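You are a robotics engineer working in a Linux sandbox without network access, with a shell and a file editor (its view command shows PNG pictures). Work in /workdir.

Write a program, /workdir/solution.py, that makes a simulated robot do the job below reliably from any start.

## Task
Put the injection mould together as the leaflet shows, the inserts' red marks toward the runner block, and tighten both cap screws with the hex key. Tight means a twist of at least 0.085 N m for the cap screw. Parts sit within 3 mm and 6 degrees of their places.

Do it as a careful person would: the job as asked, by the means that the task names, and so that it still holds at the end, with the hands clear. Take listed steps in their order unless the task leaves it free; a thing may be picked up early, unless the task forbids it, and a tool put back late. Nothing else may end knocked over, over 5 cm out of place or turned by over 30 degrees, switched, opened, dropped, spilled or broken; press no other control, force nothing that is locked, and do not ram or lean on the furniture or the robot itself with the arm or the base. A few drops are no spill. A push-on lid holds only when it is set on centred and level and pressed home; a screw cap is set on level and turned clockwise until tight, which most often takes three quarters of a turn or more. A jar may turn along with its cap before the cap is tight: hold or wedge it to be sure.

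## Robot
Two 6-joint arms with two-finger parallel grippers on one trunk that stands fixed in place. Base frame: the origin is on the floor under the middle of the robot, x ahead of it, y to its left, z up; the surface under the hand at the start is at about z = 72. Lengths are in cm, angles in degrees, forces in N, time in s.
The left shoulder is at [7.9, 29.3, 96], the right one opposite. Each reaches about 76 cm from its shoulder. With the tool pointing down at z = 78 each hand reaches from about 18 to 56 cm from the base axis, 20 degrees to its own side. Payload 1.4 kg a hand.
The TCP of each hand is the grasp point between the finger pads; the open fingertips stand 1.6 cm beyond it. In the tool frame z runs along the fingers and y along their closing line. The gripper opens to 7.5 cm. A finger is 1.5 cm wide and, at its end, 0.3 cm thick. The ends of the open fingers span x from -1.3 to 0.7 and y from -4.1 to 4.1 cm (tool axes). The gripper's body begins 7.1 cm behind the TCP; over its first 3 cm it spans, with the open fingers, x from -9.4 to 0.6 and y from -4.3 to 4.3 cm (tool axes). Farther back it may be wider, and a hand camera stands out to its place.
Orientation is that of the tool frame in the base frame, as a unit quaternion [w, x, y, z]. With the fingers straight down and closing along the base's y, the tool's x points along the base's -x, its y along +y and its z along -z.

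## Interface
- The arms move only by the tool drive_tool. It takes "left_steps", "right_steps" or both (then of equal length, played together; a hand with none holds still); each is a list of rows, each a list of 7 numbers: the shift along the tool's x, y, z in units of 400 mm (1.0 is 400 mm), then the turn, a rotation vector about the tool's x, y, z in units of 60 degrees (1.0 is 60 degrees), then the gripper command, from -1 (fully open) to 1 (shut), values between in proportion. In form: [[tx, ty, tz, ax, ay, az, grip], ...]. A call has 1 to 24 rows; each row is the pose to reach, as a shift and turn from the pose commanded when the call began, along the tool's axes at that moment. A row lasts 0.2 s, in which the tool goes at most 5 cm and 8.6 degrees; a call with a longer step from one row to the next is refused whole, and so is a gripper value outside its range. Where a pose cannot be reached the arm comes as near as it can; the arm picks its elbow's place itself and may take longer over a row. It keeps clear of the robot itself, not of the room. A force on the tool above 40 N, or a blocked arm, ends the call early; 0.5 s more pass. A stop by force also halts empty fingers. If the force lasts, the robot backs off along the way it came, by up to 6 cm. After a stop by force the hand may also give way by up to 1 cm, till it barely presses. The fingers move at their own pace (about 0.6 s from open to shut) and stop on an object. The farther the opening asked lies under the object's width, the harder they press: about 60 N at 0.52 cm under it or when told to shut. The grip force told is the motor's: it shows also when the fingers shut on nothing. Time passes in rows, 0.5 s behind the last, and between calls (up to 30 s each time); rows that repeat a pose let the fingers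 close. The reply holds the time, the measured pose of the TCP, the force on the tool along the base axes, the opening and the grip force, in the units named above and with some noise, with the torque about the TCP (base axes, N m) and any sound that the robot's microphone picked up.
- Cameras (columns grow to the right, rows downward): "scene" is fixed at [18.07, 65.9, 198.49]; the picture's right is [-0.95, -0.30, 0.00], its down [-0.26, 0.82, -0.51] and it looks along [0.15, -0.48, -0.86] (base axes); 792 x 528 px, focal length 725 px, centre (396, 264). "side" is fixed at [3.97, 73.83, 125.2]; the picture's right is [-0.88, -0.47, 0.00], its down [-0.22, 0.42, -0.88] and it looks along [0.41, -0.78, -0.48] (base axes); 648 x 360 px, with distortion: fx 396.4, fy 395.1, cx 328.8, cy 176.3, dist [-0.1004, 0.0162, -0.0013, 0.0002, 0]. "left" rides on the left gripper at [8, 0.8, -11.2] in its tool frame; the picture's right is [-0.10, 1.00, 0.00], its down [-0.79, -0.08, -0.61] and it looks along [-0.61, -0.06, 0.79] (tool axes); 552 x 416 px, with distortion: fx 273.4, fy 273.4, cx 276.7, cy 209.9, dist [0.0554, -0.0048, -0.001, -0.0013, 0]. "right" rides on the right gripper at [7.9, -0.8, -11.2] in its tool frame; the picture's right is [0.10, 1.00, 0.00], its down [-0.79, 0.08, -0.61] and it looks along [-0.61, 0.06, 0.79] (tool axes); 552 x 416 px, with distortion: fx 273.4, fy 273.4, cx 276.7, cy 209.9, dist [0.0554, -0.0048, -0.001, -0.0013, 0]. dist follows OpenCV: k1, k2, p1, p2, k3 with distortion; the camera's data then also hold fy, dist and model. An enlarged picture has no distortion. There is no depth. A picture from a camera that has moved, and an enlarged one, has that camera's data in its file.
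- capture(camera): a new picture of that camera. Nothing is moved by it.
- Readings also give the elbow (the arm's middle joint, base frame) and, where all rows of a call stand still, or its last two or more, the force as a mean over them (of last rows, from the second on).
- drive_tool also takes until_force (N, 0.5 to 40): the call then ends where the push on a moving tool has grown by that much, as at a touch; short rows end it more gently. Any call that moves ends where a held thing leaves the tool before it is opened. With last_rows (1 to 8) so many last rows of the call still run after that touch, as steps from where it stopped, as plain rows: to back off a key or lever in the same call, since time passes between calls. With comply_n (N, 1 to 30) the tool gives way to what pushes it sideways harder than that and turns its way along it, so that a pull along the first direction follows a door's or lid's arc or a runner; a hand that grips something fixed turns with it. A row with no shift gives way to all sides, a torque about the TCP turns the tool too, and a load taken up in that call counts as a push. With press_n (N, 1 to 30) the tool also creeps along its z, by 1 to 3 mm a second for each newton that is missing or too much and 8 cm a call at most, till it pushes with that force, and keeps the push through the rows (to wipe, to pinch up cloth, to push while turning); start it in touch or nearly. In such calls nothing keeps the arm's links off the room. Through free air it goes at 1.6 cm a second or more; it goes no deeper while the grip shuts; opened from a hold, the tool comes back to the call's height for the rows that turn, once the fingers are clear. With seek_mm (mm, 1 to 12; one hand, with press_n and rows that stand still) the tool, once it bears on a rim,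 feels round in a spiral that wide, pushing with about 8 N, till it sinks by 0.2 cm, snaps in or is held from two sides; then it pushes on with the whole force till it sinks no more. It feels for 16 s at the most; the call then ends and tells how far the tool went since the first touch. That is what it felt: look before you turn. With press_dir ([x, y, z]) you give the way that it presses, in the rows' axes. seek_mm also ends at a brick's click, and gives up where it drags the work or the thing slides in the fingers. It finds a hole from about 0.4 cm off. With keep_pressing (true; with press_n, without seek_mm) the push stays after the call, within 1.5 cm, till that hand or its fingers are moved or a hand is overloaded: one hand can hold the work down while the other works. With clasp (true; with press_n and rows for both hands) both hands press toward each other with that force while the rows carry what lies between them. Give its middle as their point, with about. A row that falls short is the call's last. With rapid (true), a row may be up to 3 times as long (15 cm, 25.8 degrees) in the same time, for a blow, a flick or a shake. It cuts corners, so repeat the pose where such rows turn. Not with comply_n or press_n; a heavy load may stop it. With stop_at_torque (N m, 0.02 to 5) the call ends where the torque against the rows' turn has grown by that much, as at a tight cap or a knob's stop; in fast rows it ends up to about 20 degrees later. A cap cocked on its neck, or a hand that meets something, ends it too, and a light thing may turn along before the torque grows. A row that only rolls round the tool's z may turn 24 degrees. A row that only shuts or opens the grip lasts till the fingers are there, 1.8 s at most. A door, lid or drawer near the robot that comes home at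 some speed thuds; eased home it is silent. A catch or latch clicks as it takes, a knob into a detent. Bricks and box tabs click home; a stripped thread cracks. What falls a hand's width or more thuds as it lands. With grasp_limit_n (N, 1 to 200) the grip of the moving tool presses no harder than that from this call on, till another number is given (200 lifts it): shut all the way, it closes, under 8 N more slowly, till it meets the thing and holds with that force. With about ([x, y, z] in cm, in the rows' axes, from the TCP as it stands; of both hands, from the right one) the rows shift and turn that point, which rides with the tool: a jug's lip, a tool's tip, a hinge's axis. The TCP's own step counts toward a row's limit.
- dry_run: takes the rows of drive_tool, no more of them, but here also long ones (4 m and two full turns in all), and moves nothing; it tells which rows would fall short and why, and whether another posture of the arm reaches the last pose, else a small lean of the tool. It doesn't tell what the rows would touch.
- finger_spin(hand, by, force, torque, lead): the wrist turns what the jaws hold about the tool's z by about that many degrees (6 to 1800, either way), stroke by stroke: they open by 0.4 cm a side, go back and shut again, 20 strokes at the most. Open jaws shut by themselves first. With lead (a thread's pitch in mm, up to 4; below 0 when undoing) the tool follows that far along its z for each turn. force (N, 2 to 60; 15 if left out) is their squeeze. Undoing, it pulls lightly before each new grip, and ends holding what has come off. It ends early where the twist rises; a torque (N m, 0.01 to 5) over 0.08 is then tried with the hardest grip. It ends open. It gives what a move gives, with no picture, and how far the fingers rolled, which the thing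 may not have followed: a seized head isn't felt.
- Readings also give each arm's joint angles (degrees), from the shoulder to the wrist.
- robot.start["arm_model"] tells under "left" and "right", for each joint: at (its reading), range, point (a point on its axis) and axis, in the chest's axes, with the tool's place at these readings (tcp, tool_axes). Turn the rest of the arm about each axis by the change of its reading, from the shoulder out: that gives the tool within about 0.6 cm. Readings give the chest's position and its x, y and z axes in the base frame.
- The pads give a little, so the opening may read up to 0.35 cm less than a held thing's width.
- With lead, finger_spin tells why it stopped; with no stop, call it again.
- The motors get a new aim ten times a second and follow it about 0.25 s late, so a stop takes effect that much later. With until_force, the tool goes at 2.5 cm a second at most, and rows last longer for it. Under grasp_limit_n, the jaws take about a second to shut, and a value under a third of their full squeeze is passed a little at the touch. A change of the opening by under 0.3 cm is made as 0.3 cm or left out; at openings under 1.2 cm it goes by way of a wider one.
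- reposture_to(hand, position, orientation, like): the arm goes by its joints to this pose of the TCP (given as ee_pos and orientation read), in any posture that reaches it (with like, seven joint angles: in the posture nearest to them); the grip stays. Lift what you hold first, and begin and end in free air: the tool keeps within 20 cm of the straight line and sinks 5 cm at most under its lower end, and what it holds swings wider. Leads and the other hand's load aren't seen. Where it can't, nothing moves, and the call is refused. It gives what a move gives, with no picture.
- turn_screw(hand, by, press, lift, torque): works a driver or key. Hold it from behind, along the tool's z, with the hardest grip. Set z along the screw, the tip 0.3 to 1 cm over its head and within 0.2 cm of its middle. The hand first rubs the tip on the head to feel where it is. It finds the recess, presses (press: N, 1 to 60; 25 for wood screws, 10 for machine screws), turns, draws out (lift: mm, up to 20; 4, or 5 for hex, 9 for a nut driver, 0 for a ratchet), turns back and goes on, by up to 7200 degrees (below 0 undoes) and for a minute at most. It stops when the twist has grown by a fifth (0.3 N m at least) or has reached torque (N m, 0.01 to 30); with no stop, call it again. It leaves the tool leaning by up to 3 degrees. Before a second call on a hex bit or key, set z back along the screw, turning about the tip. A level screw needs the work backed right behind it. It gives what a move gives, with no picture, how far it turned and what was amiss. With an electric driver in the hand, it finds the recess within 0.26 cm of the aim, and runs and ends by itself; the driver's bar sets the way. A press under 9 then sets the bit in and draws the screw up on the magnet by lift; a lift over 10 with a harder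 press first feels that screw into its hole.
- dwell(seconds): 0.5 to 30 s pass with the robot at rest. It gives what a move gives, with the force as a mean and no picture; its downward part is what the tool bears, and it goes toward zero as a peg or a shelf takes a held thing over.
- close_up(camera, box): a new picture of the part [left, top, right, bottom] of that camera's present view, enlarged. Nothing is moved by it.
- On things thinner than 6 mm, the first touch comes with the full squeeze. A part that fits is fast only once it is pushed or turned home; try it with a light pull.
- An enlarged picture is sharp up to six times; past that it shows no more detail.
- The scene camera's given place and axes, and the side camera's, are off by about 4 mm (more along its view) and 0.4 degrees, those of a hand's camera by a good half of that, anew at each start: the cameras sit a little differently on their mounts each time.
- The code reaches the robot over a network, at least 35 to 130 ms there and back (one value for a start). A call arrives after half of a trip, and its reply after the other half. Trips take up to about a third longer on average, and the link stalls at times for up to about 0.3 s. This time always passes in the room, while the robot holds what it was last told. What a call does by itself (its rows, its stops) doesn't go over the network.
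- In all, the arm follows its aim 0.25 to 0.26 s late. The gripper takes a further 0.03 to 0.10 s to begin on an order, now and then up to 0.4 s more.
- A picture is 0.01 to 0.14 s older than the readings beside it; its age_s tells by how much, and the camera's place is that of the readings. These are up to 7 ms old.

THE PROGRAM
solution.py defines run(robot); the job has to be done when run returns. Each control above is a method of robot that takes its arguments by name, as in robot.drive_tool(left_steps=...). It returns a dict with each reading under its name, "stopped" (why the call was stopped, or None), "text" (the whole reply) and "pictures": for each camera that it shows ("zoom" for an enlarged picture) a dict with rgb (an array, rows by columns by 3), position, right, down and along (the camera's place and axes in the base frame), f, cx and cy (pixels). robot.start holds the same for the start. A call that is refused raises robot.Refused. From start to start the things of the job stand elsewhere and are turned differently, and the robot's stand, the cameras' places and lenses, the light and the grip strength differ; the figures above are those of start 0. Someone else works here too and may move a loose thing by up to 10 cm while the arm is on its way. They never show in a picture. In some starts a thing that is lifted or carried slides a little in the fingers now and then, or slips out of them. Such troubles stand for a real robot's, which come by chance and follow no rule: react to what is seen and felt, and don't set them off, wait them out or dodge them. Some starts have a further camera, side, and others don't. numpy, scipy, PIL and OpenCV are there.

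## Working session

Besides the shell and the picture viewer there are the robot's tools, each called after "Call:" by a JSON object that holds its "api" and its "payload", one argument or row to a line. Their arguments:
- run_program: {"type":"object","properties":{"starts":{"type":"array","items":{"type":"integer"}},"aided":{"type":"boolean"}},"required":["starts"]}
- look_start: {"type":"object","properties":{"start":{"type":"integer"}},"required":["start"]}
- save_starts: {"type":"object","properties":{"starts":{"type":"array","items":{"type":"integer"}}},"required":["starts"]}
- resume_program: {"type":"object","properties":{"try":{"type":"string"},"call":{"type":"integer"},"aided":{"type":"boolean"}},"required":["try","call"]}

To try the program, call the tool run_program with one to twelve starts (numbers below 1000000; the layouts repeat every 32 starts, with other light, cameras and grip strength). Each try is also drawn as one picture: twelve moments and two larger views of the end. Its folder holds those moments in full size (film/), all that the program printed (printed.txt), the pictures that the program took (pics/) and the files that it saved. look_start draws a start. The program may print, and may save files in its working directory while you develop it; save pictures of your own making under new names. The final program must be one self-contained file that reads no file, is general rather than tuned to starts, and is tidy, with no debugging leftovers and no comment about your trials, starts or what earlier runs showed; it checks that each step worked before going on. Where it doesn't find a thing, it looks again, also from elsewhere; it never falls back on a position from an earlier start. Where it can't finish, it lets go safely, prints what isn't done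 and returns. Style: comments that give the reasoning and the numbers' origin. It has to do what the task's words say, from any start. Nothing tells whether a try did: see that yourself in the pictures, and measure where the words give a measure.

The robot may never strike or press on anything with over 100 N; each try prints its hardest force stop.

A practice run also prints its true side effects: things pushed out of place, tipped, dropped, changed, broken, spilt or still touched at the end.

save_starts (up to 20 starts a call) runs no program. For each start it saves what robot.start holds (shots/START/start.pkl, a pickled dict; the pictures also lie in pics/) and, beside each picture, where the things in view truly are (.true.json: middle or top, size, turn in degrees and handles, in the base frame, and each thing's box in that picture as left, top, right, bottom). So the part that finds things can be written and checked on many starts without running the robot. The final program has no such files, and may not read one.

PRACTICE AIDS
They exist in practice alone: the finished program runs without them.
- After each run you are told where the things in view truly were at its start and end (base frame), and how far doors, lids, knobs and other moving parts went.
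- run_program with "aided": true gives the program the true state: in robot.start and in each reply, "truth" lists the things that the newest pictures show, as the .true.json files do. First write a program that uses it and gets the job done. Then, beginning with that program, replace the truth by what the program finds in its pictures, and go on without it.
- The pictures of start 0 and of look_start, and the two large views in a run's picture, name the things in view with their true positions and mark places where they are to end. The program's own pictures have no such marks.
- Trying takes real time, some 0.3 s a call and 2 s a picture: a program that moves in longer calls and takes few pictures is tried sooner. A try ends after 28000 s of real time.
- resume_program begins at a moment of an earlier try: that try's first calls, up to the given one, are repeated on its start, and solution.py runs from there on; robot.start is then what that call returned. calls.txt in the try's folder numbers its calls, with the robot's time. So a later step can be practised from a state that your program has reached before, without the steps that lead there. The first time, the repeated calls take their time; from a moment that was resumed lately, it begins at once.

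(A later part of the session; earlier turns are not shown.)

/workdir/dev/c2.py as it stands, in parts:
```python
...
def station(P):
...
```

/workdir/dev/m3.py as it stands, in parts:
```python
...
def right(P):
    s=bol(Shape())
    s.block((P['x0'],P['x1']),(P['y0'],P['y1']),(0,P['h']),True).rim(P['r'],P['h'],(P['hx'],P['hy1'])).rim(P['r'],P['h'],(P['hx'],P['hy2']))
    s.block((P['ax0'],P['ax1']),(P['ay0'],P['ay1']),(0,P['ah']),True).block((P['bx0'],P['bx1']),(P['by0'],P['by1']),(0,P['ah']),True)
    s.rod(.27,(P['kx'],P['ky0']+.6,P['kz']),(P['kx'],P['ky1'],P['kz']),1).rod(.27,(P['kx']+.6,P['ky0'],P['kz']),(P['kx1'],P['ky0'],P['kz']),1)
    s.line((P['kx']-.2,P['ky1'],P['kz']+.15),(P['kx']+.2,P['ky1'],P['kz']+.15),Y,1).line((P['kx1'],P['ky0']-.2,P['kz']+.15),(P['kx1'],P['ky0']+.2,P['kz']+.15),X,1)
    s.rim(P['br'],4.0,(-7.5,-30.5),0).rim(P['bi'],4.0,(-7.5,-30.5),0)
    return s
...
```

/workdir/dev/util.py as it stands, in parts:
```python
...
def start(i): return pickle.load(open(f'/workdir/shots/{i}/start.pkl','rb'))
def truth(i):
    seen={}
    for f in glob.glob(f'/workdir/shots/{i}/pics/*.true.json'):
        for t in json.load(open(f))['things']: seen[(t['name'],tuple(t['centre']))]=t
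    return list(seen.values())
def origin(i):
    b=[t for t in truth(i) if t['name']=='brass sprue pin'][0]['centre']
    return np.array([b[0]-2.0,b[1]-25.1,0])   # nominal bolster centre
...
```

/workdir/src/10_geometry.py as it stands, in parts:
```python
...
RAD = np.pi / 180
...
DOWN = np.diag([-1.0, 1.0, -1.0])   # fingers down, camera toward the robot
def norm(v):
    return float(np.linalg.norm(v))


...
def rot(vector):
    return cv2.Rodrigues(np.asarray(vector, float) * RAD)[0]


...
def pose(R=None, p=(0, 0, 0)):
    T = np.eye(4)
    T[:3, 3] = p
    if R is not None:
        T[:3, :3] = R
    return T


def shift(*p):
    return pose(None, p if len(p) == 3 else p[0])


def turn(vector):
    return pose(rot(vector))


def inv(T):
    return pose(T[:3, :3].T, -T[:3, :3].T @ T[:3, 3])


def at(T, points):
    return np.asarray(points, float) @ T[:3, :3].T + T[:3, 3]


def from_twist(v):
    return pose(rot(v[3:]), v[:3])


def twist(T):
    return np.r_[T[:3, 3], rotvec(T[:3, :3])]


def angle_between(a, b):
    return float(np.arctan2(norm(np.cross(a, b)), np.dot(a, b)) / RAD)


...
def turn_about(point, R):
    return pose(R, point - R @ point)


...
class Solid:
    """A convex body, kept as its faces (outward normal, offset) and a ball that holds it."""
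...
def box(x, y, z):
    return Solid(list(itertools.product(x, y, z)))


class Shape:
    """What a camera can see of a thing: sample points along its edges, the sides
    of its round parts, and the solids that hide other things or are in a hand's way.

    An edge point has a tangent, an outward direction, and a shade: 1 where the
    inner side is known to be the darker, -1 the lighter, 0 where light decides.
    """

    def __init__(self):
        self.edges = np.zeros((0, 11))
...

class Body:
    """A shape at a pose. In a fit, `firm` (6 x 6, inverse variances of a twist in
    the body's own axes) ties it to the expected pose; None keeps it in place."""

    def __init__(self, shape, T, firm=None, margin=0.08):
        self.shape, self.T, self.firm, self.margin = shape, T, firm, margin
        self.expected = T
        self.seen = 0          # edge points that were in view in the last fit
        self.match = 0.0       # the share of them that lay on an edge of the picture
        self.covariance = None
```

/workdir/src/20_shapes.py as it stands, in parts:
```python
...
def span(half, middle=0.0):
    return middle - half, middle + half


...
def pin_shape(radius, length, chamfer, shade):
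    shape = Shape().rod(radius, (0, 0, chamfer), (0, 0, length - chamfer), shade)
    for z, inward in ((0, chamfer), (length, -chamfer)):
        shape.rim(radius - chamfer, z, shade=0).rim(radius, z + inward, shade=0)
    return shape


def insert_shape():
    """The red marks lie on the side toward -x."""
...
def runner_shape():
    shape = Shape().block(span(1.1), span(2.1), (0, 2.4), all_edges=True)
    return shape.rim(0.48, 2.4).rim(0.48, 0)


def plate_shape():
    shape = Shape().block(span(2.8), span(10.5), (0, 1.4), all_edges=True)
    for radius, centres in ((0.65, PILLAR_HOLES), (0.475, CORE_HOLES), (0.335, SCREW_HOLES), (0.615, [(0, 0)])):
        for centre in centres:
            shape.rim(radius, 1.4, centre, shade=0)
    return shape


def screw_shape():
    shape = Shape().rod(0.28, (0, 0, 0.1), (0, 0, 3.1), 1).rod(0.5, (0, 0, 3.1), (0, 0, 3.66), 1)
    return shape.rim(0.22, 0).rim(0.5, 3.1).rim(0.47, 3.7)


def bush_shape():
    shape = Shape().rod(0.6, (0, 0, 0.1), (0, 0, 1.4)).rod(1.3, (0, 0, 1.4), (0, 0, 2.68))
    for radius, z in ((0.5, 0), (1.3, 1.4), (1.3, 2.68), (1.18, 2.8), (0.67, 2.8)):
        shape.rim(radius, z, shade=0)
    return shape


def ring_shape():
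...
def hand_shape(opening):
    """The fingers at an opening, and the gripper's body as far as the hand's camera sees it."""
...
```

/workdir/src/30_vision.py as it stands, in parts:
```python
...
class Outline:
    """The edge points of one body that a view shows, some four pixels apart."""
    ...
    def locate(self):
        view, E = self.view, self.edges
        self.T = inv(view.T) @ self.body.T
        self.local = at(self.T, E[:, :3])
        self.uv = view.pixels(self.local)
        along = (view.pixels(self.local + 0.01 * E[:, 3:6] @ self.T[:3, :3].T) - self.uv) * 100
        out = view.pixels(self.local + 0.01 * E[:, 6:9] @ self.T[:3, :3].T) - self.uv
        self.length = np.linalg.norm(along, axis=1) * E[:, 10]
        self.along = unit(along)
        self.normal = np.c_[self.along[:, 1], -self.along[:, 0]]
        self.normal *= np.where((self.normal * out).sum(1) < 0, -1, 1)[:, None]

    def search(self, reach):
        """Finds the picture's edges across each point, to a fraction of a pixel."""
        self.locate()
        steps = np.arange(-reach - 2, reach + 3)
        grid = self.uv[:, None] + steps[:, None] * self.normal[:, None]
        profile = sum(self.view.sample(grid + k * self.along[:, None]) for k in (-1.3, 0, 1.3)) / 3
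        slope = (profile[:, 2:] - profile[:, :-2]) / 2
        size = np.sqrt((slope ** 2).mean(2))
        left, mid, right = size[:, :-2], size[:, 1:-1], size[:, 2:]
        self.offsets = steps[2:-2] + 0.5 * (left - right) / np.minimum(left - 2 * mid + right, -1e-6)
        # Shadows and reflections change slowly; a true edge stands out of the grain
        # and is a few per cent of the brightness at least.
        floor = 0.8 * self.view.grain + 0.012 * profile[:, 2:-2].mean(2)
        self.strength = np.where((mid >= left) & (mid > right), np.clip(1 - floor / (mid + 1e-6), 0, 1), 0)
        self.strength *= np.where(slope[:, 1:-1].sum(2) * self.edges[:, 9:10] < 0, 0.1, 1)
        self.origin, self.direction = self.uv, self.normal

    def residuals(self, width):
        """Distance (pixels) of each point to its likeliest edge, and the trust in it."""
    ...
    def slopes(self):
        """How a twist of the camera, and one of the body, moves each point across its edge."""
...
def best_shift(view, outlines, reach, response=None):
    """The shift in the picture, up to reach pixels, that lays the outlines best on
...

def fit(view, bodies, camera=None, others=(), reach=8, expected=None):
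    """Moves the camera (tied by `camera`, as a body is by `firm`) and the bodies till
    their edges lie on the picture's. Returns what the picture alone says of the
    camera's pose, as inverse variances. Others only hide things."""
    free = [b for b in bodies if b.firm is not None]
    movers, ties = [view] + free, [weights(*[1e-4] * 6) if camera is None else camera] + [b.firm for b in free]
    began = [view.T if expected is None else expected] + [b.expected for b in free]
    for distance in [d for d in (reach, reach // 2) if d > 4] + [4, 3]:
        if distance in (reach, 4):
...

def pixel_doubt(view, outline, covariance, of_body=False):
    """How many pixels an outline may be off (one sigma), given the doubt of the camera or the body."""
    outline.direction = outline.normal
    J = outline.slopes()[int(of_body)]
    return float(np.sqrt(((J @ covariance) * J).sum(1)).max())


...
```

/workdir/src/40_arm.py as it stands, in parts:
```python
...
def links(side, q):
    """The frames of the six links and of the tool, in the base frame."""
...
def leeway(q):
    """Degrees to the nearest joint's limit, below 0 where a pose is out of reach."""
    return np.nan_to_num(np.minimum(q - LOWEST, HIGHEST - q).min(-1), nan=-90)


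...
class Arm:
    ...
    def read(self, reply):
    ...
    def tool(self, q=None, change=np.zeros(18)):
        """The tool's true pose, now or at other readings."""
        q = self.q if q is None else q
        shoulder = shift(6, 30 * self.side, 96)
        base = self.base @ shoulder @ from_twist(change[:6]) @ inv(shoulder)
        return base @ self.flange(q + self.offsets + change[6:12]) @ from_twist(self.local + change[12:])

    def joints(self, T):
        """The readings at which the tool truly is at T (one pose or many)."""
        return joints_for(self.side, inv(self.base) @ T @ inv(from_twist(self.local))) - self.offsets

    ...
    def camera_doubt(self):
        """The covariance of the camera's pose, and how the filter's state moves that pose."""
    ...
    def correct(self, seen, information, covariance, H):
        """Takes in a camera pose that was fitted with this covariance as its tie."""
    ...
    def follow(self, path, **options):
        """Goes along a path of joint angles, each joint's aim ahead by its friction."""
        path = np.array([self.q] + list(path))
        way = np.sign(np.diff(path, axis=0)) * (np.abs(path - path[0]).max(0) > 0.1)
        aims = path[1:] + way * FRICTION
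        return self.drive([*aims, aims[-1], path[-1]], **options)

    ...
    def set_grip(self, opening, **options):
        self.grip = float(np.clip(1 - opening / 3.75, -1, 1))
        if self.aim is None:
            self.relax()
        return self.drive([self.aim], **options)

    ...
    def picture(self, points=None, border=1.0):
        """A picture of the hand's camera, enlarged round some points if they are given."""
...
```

```bash
cd /workdir && python3 - <<'E'
p='/workdir/src/10_geometry.py';s=open(p).read()
s=s.replace('''def angle_between(a, b):''','''def carried(covariance, T):
    """The covariance of a twist in one frame, in another frame in which that one lies at T."""
    A = np.kron(np.eye(2), T[:3, :3])
    A[:3, 3:] = np.cross(T[:3, 3], T[:3, :3].T).T * RAD
    return A @ covariance @ A.T


def spread(*sigmas):
    return np.diag(np.array(sigmas, float) ** 2)


def angle_between(a, b):''')
s=s.replace('''class Shape:
''','''class Crowd:
    """Many solids at their poses, for measuring many points' distances from them at once."""

    def __init__(self, placed):
        faces = [solid.faces @ inv(T) for solid, T in placed]
        self.firsts = np.cumsum([0] + [len(f) for f in faces[:-1]])
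        self.faces = np.concatenate(faces).astype(np.float32)

    def clearance(self, points):
        beyond = self.faces[:, :3] @ points.T.astype(np.float32) + self.faces[:, 3:]
        return np.maximum.reduceat(beyond, self.firsts).min(0)


class Shape:
''')
open(p,'w').write(s)
p='/workdir/src/30_vision.py';s=open(p).read()
s=s[:s.index('def pixel_doubt')]+'''def align(view, bodies, covariance, others, camera=False):
    """Fits the camera (with camera=True) to bodies of known place, or else the one body
    given, from a guess that is uncertain by this covariance. Returns the number of edge
    points that found their edge, their share, and what the picture tells of the camera."""
    mover = view if camera else bodies[0]
    outlines = [Outline(view, b, [o for o in bodies + others if o is not b]) for b in bodies]
    outlines = [o for o in outlines if len(o.edges)]
    if sum(len(o.edges) for o in outlines) < 10:
        return 0, 0.0, None
    J = np.concatenate([o.slopes()[0 if camera else 1] for o in outlines])
    reach = 4 + 2.5 * np.sqrt(((J @ covariance) * J).sum(1).max())     # pixels, two and a half sigmas
    expected, tie = mover.T, np.linalg.inv(covariance)
    if reach > 10:
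        gaps = np.concatenate([o.normal for o in outlines]) @ best_shift(view, outlines, min(reach, 140))[0]
        mover.T = expected @ from_twist(np.linalg.solve(J.T @ J / 20 + tie, J.T @ gaps / 20))
    information = fit(view, bodies, {mover: (expected, tie)}, others, int(min(reach, 14)))
    good = sum(b.seen * b.match for b in bodies)
    return good, good / max(1, sum(b.seen for b in bodies)), information
'''
a=s.index('def fit(');b=s.index('def align(')
s=s[:a]+'''def fit(view, bodies, ties, others=(), reach=8):
    """Moves the view, or one of the bodies, till the bodies' edges lie on the picture's.
    Ties gives the mover with its expected pose and the inverse variances of that; others
    only hide things. Returns what the picture alone says of the pose, as inverse variances."""
    (mover, (expected, tie)), = ties.items()
    for distance in [d for d in (reach, reach // 2) if d > 4] + [4, 3]:
        if distance in (reach, 4):
            outlines = [Outline(view, b, [o for o in list(bodies) + list(others) if o is not b]) for b in bodies]
            outlines = [o for o in outlines if len(o.edges)]
        for outline in outlines:
            outline.search(distance)
        for width in np.geomspace(0.7 * distance, max(0.8, 0.25 * distance), 4):
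            H, g = np.zeros((6, 6)), -tie @ twist(inv(expected) @ mover.T)
            for outline in outlines:
                gaps, trust = outline.residuals(width)
                J = outline.slopes()[0 if mover is view else 1]
                # Neighbours along an edge err together: each counts as a pixel off.
                trusted = J.T * trust / max(1.0, 0.5 * width) ** 2
                H += trusted @ J
                g += trusted @ gaps
            mover.T = mover.T @ from_twist(np.linalg.solve(H + tie, g))
    for body in bodies:
        body.seen, body.match = 0, 0.0
    for outline in outlines:
        gaps, trust = outline.residuals(3.0)
        outline.good = (np.abs(gaps) < 1.3) & (trust > 0.25)
        outline.body.seen, outline.body.match = len(gaps), float(outline.good.mean())
    view.outlines = outlines
    return H


'''+s[b:]
s=s.replace("def fit(view, bodies, ties, others=(), reach=8):","def fit(view, bodies, mover, expected, tie, others=(), reach=8):")
s=s.replace('''    """Moves the view, or one of the bodies, till the bodies' edges lie on the picture's.
    Ties gives the mover with its expected pose and the inverse variances of that; others
    only hide things. Returns what the picture alone says of the pose, as inverse variances."""
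    (mover, (expected, tie)), = ties.items()
''','''    """Moves the mover (the view, or the one body) till the bodies' edges lie on the picture's.
    Tie is the inverse covariance of its expected pose; others only hide things. Returns what
    the picture alone says of that pose, as an inverse covariance."""
''')
s=s.replace("fit(view, bodies, {mover: (expected, tie)}, others","fit(view, bodies, mover, expected, tie, others")
s=s.replace("        self.normal *= np.where((self.normal * out).sum(1) < 0, -1, 1)[:, None]\n","        self.normal *= np.where((self.normal * out).sum(1) < 0, -1, 1)[:, None]\n        self.origin, self.direction = self.uv, self.normal\n")
s=s.replace("0.1, 1)\n        self.origin, self.direction = self.uv, self.normal\n","0.1, 1)\n")
open(p,'w').write(s)
p='/workdir/src/10_geometry.py';s=open(p).read()
s=s[:s.index('class Body:')]+'''class Body:
    """A shape at a pose. It hides what lies behind it or within the margin of its outline."""

    def __init__(self, shape, T, margin=0.08):
        self.shape, self.T, self.margin = shape, T, margin
        self.seen = 0          # edge points that were in view in the last fit
        self.match = 0.0       # the share of them that lay on an edge of the picture
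'''
open(p,'w').write(s)
E
cat > src/25_kinds.py <<'E'
# ---------------------------------------------------------------- how each kind is held and laid down

class Grasp:
    """A tool pose G in a part's frame: the point `pad` of the tool meets the part's axis at
    `height`. A lean above 0 lowers the gripper's body, one below 0 its camera. Cost weighs
    the grasp in a plan, and `mould` is what is added for fitting the part with it."""

    def __init__(self, width, height, pad=(0, 0, 1.1), yaw=0, lean=0, cost=0.0, mould=None, about=np.eye(4)):
        self.G = about @ pose(rot(yaw * Z) @ rot(lean * Y) @ DOWN, height * Z) @ inv(shift(pad))
        self.width, self.cost = width, cost
        self.mould = (lean / 14) ** 2 if mould is None else mould


NEVER = 1e3


class Kind:
    """Turns are the moves that leave the part as it was; rests the ways in which it can be laid down."""

    def __init__(self, name, shape, turns, grasps, rests=(np.eye(4),), squeeze=30):
        self.name, self.shape, self.grasps, self.rests, self.squeeze = name, shape, grasps, rests, squeeze
        self.turns = np.array(turns)
        self.round = len(turns) > 4
        corners = np.concatenate([s.corners for s in shape.solids])
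        self.points = np.r_[corners[::1 + len(corners) // 50], shape.edges[::30, :3]]
        self.middle = (corners.min(0) + corners.max(0)) / 2
        self.radius = np.linalg.norm(corners - self.middle, axis=1).max()


def about_axis(count):
    return [turn(360 * k / count * Z) for k in range(count)]


def lying(radius, length, slope=0.0):
    """A rod laid down, its foot toward +x."""
    return shift(0, 0, radius) @ turn((slope - 90) * Y) @ shift(0, 0, -length / 2)


def rod_grasps(radius, length, top):
    """Top is the height at which a rod is held that is to be stood up. The hand can lean 50
    degrees toward the camera's side and 40 the other way before it meets the table: together a
    quarter turn. The fingers' front corners then reach to 0.1 cm over the table."""
    width, reach = 2 * radius, radius - 0.1
    corner = (0.6 - 0.77 * reach, 0, 1.6 - 0.64 * reach)
    return [Grasp(width, top, corner, lean=40, cost=1, mould=4)] + \
           [Grasp(width, length * 0.6 if top > 3 else length / 2, (0, 0, 1.6 - reach), lean=lean, mould=NEVER) for lean in (90, -90)]


def pin_kind(name, radius, length, chamfer, shade, depth):
    """Depth is how far the fingers reach down a pin that stands."""
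    standing = [Grasp(2 * radius, length - depth + 0.5, lean=lean) for lean in (0, 12, 25, -15, -30, -45)]
    flip = turn_about(length / 2 * Z, rot(180 * Y))
    return Kind(name, pin_shape(radius, length, chamfer, shade), about_axis(24) + [flip @ S for S in about_axis(24)],
                standing + rod_grasps(radius, length, length - 0.45), [np.eye(4), lying(radius, length)])


def block_grasps(widths, yaws, mould=0.0):
    """From above, with the fingertips clear of the bolster when the block is home; and
    slantwise over an edge, to turn it over."""
    grasps = [Grasp(widths[yaw // 90 % 2], 1.9, yaw=yaw, lean=lean, mould=(lean / 10) ** 2 + mould * (yaw // 90 % 2))
              for yaw in yaws for lean in (0, 15, -15, -30)]
    for yaw, lean in itertools.product(yaws, (40, 130, -140, -50)):
        across = widths[1 - yaw // 90 % 2] / 2
        edge = np.sign(np.sin(lean * RAD)) * (across - 0.6), 0, 1.2 + 0.6 * np.sign(np.cos(lean * RAD))
        grasps.append(Grasp(widths[yaw // 90 % 2], 0, lean=lean, cost=1, mould=NEVER, about=turn(yaw * Z) @ shift(edge)))
    return grasps


def block_rests(half_x):
    on_side = [shift(0, 0, half_x) @ turn(90 * way * Y) @ shift(0, 0, -1.2) for way in (1, -1)]
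    return [np.eye(4)] + on_side


LEANS = (0, 15, -15, -28, -40)
BRASS = pin_kind("brass sprue pin", 0.4, 3.4, 0.1, 0, 1.0)
CORE = pin_kind("core pin", 0.4, 2.6, 0.1, 1, 1.0)
PILLAR = pin_kind("guide pillar", 0.6, 5.6, 0.12, 0, 1.8)
RUNNER = Kind("runner block", runner_shape(), about_axis(2), block_grasps((4.2, 2.2), (0, 90)), block_rests(1.1), 40)
# In the mould the runner block leaves no room for a finger on the red side.
INSERT = Kind("cavity insert", insert_shape(), about_axis(1), block_grasps((4.2, 4.2), (0, 90, 180, 270), NEVER),
              block_rests(2.1), 40)
PLATE = Kind("mould plate", plate_shape(), about_axis(2),
             [Grasp(5.6, 0.75 + abs(lean) / 200, yaw=90, lean=lean) for lean in LEANS], squeeze=200)
SCREW = Kind("cap screw", screw_shape(), about_axis(24),
             rod_grasps(0.5, 3.7, 3.4) + [Grasp(1.0, 3.4, (0, 0, 1.35), lean=lean) for lean in (0, 15, -15)],
             [lying(0.39, 3.7, -4)])
BUSH = Kind("sprue bush", bush_shape(), about_axis(24), [Grasp(2.6, 2.2, lean=lean) for lean in LEANS], [], 40)
RING = Kind("locating ring", ring_shape(), about_axis(24),
            [Grasp(4.8, 0.7 + abs(lean) / 200, lean=lean) for lean in LEANS], squeeze=40)


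class Part(Body):
    """T is None while it isn't known where the part is; doubt is T's covariance."""

    def __init__(self, kind, T=None):
        super().__init__(kind.shape, T)
        self.kind, self.doubt = kind, spread(0.1, 0.1, 0.05, 1, 1, 1)
        self.fitted = False

    def middle(self):
        return at(self.T, self.kind.middle)

    def points(self):
        return at(self.T, self.kind.points)
E
cat > src/45_room.py <<'E'
# ---------------------------------------------------------------- keeping clear

# What stands round the station, in its frame and a little enlarged: the trolley's tray
# that overhangs the table, the leaflet on its stand, and the wall.
FURNITURE = [box((7, 90), (50.5, 110), (33, 42)), box((10, 90), (58, 110), (-5, 42)),
             Solid([(x, y, z) for y in (-27, 25) for x, z in ((22.5, -1), (35.5, 27), (50, 27), (50, -1))]),
             box(span(90), (-90, -64), (-5, 90))]
# The beam that carries the arms, and the mast on it, in the base frame.
TRUNK = [box((-7, 17), span(43), (80, 86)), box((-7, 6), span(6), (86, 170))]
# Balls that cover the arm: the link, the place on it, and the radius.
ARM_BALLS = ([(1, (0, 0, z), 4.5) for z in (19, 26.4)] + [(2, (x, 0, 6), 3.8) for x in (4, 9, 14, 19)]
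             + [(3, (0, 0, 0), 4.2), (3, (6, 0, -WRIST_DROP), 3.8), (4, (0, 0, 0), 3.5), (5, (0, 0, -4), 3.3)])


@functools.lru_cache(None)
def hand_points(opening, side):
    """Points on the hand, each with the room that it needs: more far from the fingertips,
    since an error in the hand's lean shows there."""
    rim = np.array([(0.6, -6.1, 2.9), (0.6, -3.5, 1.75), (0.6, -1.13, 0.77), (0.6, 1.6, 0.3), (-0.5, 1.6, 0.3), (-1.4, 0.7, 0.45),
                    (-3.05, -1.7, 0.9), (-5.1, -3.5, 1.2), (-7, -4.5, 1.2), (-9.4, -5.1, 1.0)])
    rim = np.r_[rim, (rim[1:] + rim[:-1]) / 2]
    points = [(x, way * (opening / 2 + t), z) for x, z, thickness in rim for t in (0, thickness) for way in (-1, 1)]
    points += itertools.product((-9.4, -6, -2.5, 0.6), (-5, -2.5, 0, 2.5, 5), (-7,))
    points += itertools.product((-9.4, 0.6), (-5, 5), (-10,))
    points = np.array(points)
    room = 0.04 * np.linalg.norm(points - (0, 0, 1.6), axis=1)
    camera = [(8.3, 0.8 * side, -11.5, 1.9), (5, 0.5 * side, -11.5, 0.9)]
    return np.r_[np.c_[points, room], camera]


def arm_balls(arm, q):
    frames = links(arm.side, q + arm.offsets)
    return np.array([[*at(arm.base, at(frames[link], place)), radius] for link, place, radius in ARM_BALLS])


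class Surroundings:
    """All that one arm, with what it holds, has to keep clear of."""

    def __init__(self, bench, arm, ignore=None):
        self.arm = arm
        other = bench.other(arm)
        parts = [p for p in bench.parts if p.T is not None and p is not ignore and p is not arm.held]
        self.ground = Crowd([(s, np.eye(4)) for s in bench.mat.shape.solids])
        self.things = Crowd([(s, b.T) for b in [bench.racks, bench.bolster] + parts for s in b.shape.solids]
                            + [(s, np.eye(4)) for s in FURNITURE] + [(s, arm.base) for s in TRUNK])
        self.small = np.concatenate([p.points() for p in parts] + [at(bench.racks.T, bench.racks.shape.edges[::12, :3])])
        hand = at(other.tool(), [(-4.4, 0, -7), (0, 0, -1), (8, 0, -11)])
        self.balls = np.r_[arm_balls(other, other.q), np.c_[hand, (7, 5, 3)]]

    def room(self, q, opening, load=True):
        """How far (cm) the arm at these readings is from the ground, and from all else."""
        arm, opening = self.arm, round(opening, 1)
        T, hand = arm.tool(q), hand_points(opening, arm.side)
        balls = np.r_[np.c_[at(T, hand[:, :3]), hand[:, 3]], arm_balls(arm, q) + (0, 0, 0, 0.5)]
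        if load and arm.held is not None:
            balls = np.r_[balls, np.pad(at(T @ arm.grasp, arm.held.kind.points), ((0, 0), (0, 1)))]
        centres, radii = balls[:, :3], balls[:, 3]
        near = at(inv(T), self.small[np.linalg.norm(self.small - T[:3, 3], axis=1) < 14])
        room = [(self.things.clearance(centres) - radii).min(),
                (np.linalg.norm(centres[::3, None] - self.balls[:, :3], axis=2) - radii[::3, None] - self.balls[:, 3]).min() - 3]
        room += [s.clearance(near).min() for s in hand_shape(opening).solids if len(near)]
        return (self.ground.clearance(centres) - radii).min(), min(room)

    def passable(self, a, b, margin=1.6):
        """Whether the straight way between two sets of joint angles is free. The margin covers the
        lag and play of a moving arm; where an end is tighter, the way may not be tighter still."""
        n = int(np.abs((b - a) * (1, 1, 0.8, 0.5, 0.4, 0.25)).sum() / 2) + 2
        way = np.linspace(a, b, n + 1)
        for k in sorted(range(1, n), key=lambda k: -(k & -k)):      # coarse to fine
            if min(self.room(way[k], self.arm.opening)) < min(margin, 0.3 * min(k, n - k)):
                return False
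        return True

    def route(self, goal):
        """Joint angles to pass through on the way to the goal, or None."""
        arm = self.arm
        if self.passable(arm.q, goal):
            return [goal]
        ways = [[arm.joints(shift(0, 0, rise) @ arm.tool(q)) for q in (arm.q, goal)] for rise in (3, 6, 10, 15)]
        chance = np.random.default_rng(0)
        for size in np.linspace(0.3, 2, 150):
            # Drawing the upper arm back both lifts the hand and brings it in.
            change = size * chance.normal((0, -12, 3, 0, 0, 0), (6, 10, 10, 12, 6, 12))
            ways.append([arm.q + change, goal + change] if chance.random() < 0.6 else [(arm.q + goal) / 2 + 1.5 * change])
        for way in ways:
            way = [q for q in way if leeway(q) > 0 and min(self.room(q, arm.opening)) > 1.6]
            if way and all(self.passable(a, b) for a, b in zip([arm.q] + way, way + [goal])):
                return way + [goal]
        return None
E
cat > src/47_plan.py <<'E'
# ---------------------------------------------------------------- which hand, which grasp, and where to change it

HOVER = 3.5        # the hand comes down and goes up over this height, straight
CARRY_COST = 6     # of one more picking up and setting down, against the costs below


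class Move:
    """One carry: the part's pose at either end is turned so that the grasp fits it as it is."""

    def __init__(self, arm, grasp, begin, end, opening, last):
        self.arm, self.grasp, self.begin, self.end, self.opening, self.last = arm, grasp, begin, end, opening, last


def pose_costs(arm, T):
    """Favours an upright hand with level jaws, and joints well inside their ranges."""
    lean = np.arccos(np.clip(-T[..., 2, 2], -1, 1)) / RAD
    sideways = np.arcsin(np.clip(T[..., 2, 1], -1, 1)) / RAD
    q = arm.joints(T)
    spare = np.minimum(leeway(q), leeway(arm.joints(shift(0, 0, HOVER) @ T)))
    cost = (lean / 35) ** 2 + (sideways / 14) ** 2 + 3 * np.clip(1 - spare / 14, 0, 1) ** 2 + 0.3 * (np.nan_to_num(q[..., 5]) / 90) ** 2
    return np.where((spare > 2) & (lean < 62) & (np.abs(sideways) < 24), cost, NEVER)


def hand_room(around, T, width):
    """The widest useful opening for taking or leaving a part at this tool pose, and the cost of being cramped."""
    heights = [around.arm.joints(shift(0, 0, rise) @ T) for rise in (0, HOVER / 2, HOVER)]
    best = (NEVER, None)
    for spare, cost in ((1.8, 0), (1.2, 0.5), (0.7, 1.5)):
        opening = min(width + spare, 7.5)
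        ground, room = np.min([around.room(q, opening, load=False) for q in heights], 0)
        if ground > -0.15 and room > 0.02:
            best = min(best, (cost + 4 * max(0.0, 1 - room / 0.5), opening), key=lambda b: b[0])
            if room > 0.5:
                break
    return best


def free_spots(bench, part, count=4):
    """Places on the mat for laying a part down: clear of all else, and handy for the arms."""
    things = Crowd([(s, b.T) for b in [bench.racks, bench.bolster] + [p for p in bench.parts if p.T is not None and p is not part]
                    for s in b.shape.solids])
    grid = np.array([(x, y, 0.3) for x in np.arange(-13, 14) for y in np.arange(-39, 40)])
    edge = np.minimum(np.minimum(grid[:, 0] - MAT_X[0], MAT_X[1] - grid[:, 0]), MAT_Y[1] - np.abs(grid[:, 1]))
    room = np.minimum(things.clearance(grid), edge + 1) - min(part.kind.radius, 4)
    ahead = at(inv(bench.arms[0].base), grid)
    far = np.max([np.hypot(ahead[:, 0] - 6, ahead[:, 1] - 30 * side) for side in (1, -1)], 0)
    score = np.minimum(room, 4.5) - 0.25 * np.maximum(far - 46, 0) - 0.5 * np.maximum(29 - ahead[:, 0], 0)
    score[room < 1] = -NEVER
    spots = []
    while len(spots) < count and score.max() > -NEVER:
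        spots.append(grid[score.argmax()] * (1, 1, 0))
        score[np.linalg.norm(grid - spots[-1], axis=1) < 7] = -NEVER
    return spots


def plan_moves(bench, part, goal, shunned=()):
    """The cheapest carries, four at most, that take the part to the goal; None if there are none.
    Reach is tested for all poses at once, room only for those that a plan would use."""
    kind = part.kind
    stops = [part.T, goal]
    for spot, rest in itertools.product(free_spots(bench, part), kind.rests):
        any_way = kind.round and abs(rest[2, 2]) > 0.9
        stops += [shift(spot) @ S @ rest for S in about_axis(1 if any_way else 12)]
    ways = list(itertools.product(bench.arms, kind.grasps))
    poses = np.array(stops)[:, None] @ kind.turns                    # stop, turn
    cost = np.stack([pose_costs(arm, poses @ grasp.G) + grasp.cost / 2 for arm, grasp in ways], 1)
    cost[1] += np.array([grasp.mould for _, grasp in ways])[:, None]
    cost[1, :, poses[1, :, 2, 2] * goal[2, 2] < 0] = NEVER
    for k, (arm, grasp) in enumerate(ways):
        cost[0, k] += 3 * list(shunned).count((arm, grasp))
    around = {arm: Surroundings(bench, arm, ignore=part) for arm in bench.arms}
    for surroundings in around.values():
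        surroundings.balls = surroundings.balls[:1] + (0, 0, 100, 0)    # the other arm will make way
    openings = {}
    for _ in range(1500):
        best = cost.min(2)                                           # stop, way
        reached, came = np.r_[0, np.full(len(stops) - 1, np.inf)], {}
        for _ in range(4):
            leaving = reached[:, None] + best
            arriving = leaving.min(0) + best + CARRY_COST
            for stop in np.flatnonzero(arriving.min(1) < reached - 1e-6):
                way = arriving[stop].argmin()
                came[stop] = (leaving[:, way].argmin(), way)
            reached = np.minimum(reached, arriving.min(1))
        if reached[1] >= NEVER:
            return None
        chain, stop = [], 1
        while stop:
            before, way = came[stop]
            chain.insert(0, [(s, way, cost[s, way].argmin()) for s in (before, stop)])
            stop = before
        untested = [key for ends in chain for key in ends if key not in openings]
        if not untested:
            return [Move(*ways[a[1]], poses[a[0], a[2]], poses[b[0], b[2]], (openings[a], openings[b]), b[0] == 1) for a, b in chain]
        for key in untested:
            arm, grasp = ways[key[1]]
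            cramped, openings[key] = hand_room(around[arm], poses[key[0], key[2]] @ grasp.G, grasp.width)
            cost[key] += cramped
    return None
E
cat > src/50_bench.py <<'E'
# ---------------------------------------------------------------- the bench

class Setback(Exception):
    """A step didn't work out; it can be tried again from what is then seen."""


class Bench:
    def __init__(self, robot):
        self.robot = robot
        self.arms = [Arm(robot, "left"), Arm(robot, "right")]
        self.mat, self.racks, self.bolster = (Body(s(), np.eye(4)) for s in (mat_shape, racks_shape, bolster_shape))
        self.fixtures = [self.mat, self.racks, self.bolster]
        self.parts = []

    def other(self, arm):
        return self.arms[arm is self.arms[0]]

    def lying_about(self, *but):
        held = [arm.held for arm in self.arms]
        return [p for p in self.parts if p.T is not None and p not in held and p not in but]

    # ---- moving

    def travel(self, arm, q):
        way = Surroundings(self, arm).route(q) if leeway(q) > 0 else None
        if way is None:
            raise Setback(f"no free way for the {arm.name} arm")
        path = [arm.q]
        for corner in way:
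            # Rows of about 3 cm or 7 degrees; a rest at each corner keeps the lagging arm from cutting it.
            n = int(np.abs((corner - path[-1]) / (4, 4, 5, 6, 6, 7)).max()) + 1
            ease = np.linspace(0, 1, n + 3)[1:]
            path += list(path[-1] + np.outer(ease - 0.1 * np.sin(2 * np.pi * ease), corner - path[-1]))
        if not arm.follow(path[1:]):
            raise Setback(f"the {arm.name} arm was stopped: {arm.reply['stopped']}")

    def go(self, arm, T):
        self.park(self.other(arm))
        self.travel(arm, arm.joints(T))

    def park(self, arm):
        """Drawn in at its own side, the hand 15 cm over the table."""
        q = np.array([25.0 * arm.side, -5, 115, 65, 0, 0])
        if np.abs(arm.q - q).max() > 5:
            self.travel(arm, q)

    # ---- seeing

    def measure_mount(self, arm):
        """The camera sits some millimetres off its given place; the fingertips show where."""
        arm.set_grip(3.2)
        fingers = Body(hand_shape(round(arm.opening, 2)), np.eye(4))
        view = arm.picture(at(arm.tool(), [(0.6, -2.4, 1.6), (0.6, 2.4, 1.6), (0.6, 0, -2.5)]), 0.6)
        view.T, view.hiders = arm.mount, []
        found = align(view, [fingers], spread(0.25, 0.25, 0.35, 0.2, 0.2, 0.2), [], camera=True)[1] > 0.7
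        if found:
            arm.mount = view.T
        return found

    def look(self, arm, points=None, border=1.0):
        """Takes a picture, and sets the arm's pose right by what it shows of the station."""
        covariance, H = arm.camera_doubt()
        view = arm.picture(points, border)
        if arm.held is not None:
            view.hiders.append(Body(arm.held.shape, inv(arm.mount) @ arm.grasp, margin=0.15))
        marks = self.fixtures + [p for p in self.lying_about() if p.fitted and not p.kind.round]
        good, share, information = align(view, marks, covariance, self.lying_about(*marks), camera=True)
        view.located = good > 20 and share > 0.45
        if view.located:
            arm.correct(view.T, information, covariance, H)
        view.T = arm.camera()
        return view

    def track(self, view, part, doubt):
        """Sets a part's pose right from a picture. False, and no change, if it isn't about there."""
        before = part.T
        good, share, information = align(view, [part], doubt, self.fixtures + self.lying_about(part))
        if good < 12 or share < 0.5:
            part.T = before
            return False
        part.doubt = np.linalg.inv(np.linalg.inv(doubt) + information / 2)
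        return True

    def measure_grasp(self, arm, view, doubt):
        """Sets the held part's pose in the hand right. Doubt is in the tool's axes, about the pads."""
        part = arm.held
        part.T, view.hiders = arm.tool() @ arm.grasp, view.hiders[:1]
        found = self.track(view, part, carried(doubt, inv(arm.grasp) @ shift(0, 0, 1.1)))
        arm.grasp = inv(arm.tool()) @ part.T
        return found
E
cat > /tmp/v.py <<'E'
from lib import *
class R:
    def __init__(s,i): s.start=start(i)
KINDS={k.name:k for k in(BRASS,CORE,PILLAR,RUNNER,INSERT,PLATE,SCREW,BUSH,RING)}
def truth_parts(tr,O):
    out=[]
    for t in tr:
        if t['name'] not in KINDS: continue
        k=KINDS[t['name']];Rm=rot(t['yaw']*Z)
        if k is PLATE: Rm=Rm@rot(90*Z)
        if t['tilt']>45: Rm=Rm@rot(90*Y)
        c=np.array(t['centre'])-O
        out.append(Part(k,pose(Rm,c)@shift(-k.middle)))
    return out
if __name__=='__main__':
  for i in (0,1,9,15,18,21,23,26):
    b=Bench(R(i));O=origin(i)+[0,0,72.8]
    for a in b.arms: a.base=shift(-O)
    b.parts=truth_parts(truth(i),O);get=lambda k:[p for p in b.parts if p.kind is k]
    steps=[(get(BRASS)[0],shift(0,0,.4)),(get(RUNNER)[0],pose(rot(90*Z),(0,0,1.6)))]+[(p,pose(rot(90*s*Z),(0,3.6*s,1.6))) for p,s in zip(get(INSERT),(-1,1))]+[(p,shift(*h,2.8)) for p,h in zip(get(CORE),CORE_HOLES)]+[(p,shift(*h,.4)) for p,h in zip(get(PILLAR),PILLAR_HOLES)]+[(get(PLATE)[0],shift(0,0,4))]+[(p,shift(*h,3.8)) for p,h in zip(get(SCREW),SCREW_HOLES)]+[(get(BUSH)[0],shift(0,0,4)),(get(RING)[0],shift(0,0,5.4))]
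    s=f'{i} {O[:2]} ';t=time.time()
    for p,g in steps:
        m=plan_moves(b,p,g);s+=p.kind.name.split()[0]+':'+('NONE' if m is None else '>'.join(x.arm.name[0]+str(round(angle_between(-Z,x.grasp.G[:3,2]))) for x in m))+' ';p.T=g
    print(s,round(time.time()-t,1))
E
cp /tmp/v.py dev/t_plan.py; ./p dev/t_plan.py
```

```text
0 [ 39.5 -14.5] brass:r15 runner:l15>r0 cavity:l0>r0 cavity:l15>r0 core:r0 core:l0 core:l0>r0 core:r12 guide:l0>r0 guide:l0 guide:l0>r0 guide:l0 mould:r0 cap:NONE sprue:r0 locating:r0  1.7
1 [ 44.5 -24.5] brass:r0 runner:r0 cavity:r0 cavity:r0 core:l0>r0 core:l30>r0 core:r0 core:r0 guide:l0>r0 guide:l30 guide:r30 guide:r25 mould:r28 cap:NONE sprue:r0 locating:r40>r0  1.6
9 [ 49.5 -14.5] brass:r30 runner:l0>r0 cavity:l0>r0 cavity:r30>r0 core:r0 core:r0 core:l45>r0 core:l0>r0 guide:l15>r0 guide:l30 guide:l30>r0 guide:l25 mould:r15 cap:NONE sprue:r0 locating:r0  1.6
15 [ 44.5 -19.5] brass:r15 runner:NONE cavity:r0 cavity:r15>r0 core:r0 core:l45>r0 core:l45>r0 core:l0>r0 guide:l0>r0 guide:l30 guide:l15>r0 guide:l12 mould:r0 cap:NONE sprue:r0 locating:r0  1.3
18 [ 39.5 -19.5] brass:r0 runner:NONE cavity:r15>r0 cavity:r0 core:l15>r0 core:r12 core:r0 core:r40>r0 guide:l0>r0 guide:l12 guide:l0>r0 guide:l0 mould:r0 cap:r40 sprue:r0 locating:r0  1.6
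21 [49.5 -9.5] brass:l0>r0 runner:l0>r0 cavity:l0>r0 cavity:l30>r0 core:l30>r0 core:r0 core:l0>r0 core:l12 guide:l15>r0 guide:l12 guide:l15>r0 guide:l12 mould:NONE sprue:r0 locating:NONE  1.1
23 [39.5 -4.5] brass:l0 runner:r0 cavity:l0>r0 cavity:l30>l0 core:l0 core:l0 core:l0 core:l0 guide:l12 guide:l0 guide:l12 guide:l0 mould:r0 cap:NONE sprue:r0 locating:r0  1.4
26 [44.5 -9.5] brass:l30 runner:l0>r0 cavity:l0>r0 cavity:l0>r0 core:l15>r0 core:l40 core:r40>r0 core:l30>r0 guide:l0>r0 guide:l0 guide:l30 guide:l0 mould:r0 cap:NONE sprue:r0 locating:r0  2.2
```

```bash
cd /workdir && ls && wc -l src/*.py dev/*.py
```

```text
dev
p
pics
runs
shots
solution.py
src
start0
    8 src/00_head.py
  223 src/10_geometry.py
  145 src/20_shapes.py
  104 src/25_kinds.py
  214 src/30_vision.py
  228 src/40_arm.py
   89 src/45_room.py
   99 src/47_plan.py
   90 src/50_bench.py
   22 dev/c1.py
   34 dev/c2.py
   26 dev/c3.py
    9 dev/c4.py
   35 dev/exp.py
   17 dev/fk0.py
   51 dev/kin.py
   23 dev/lib.py
   15 dev/m1.py
   29 dev/m2.py
   30 dev/m3.py
   27 dev/m4.py
   26 dev/m5.py
   57 dev/par.py
   18 dev/rec.py
   24 dev/t_plan.py
   47 dev/util.py
 1690 total
```

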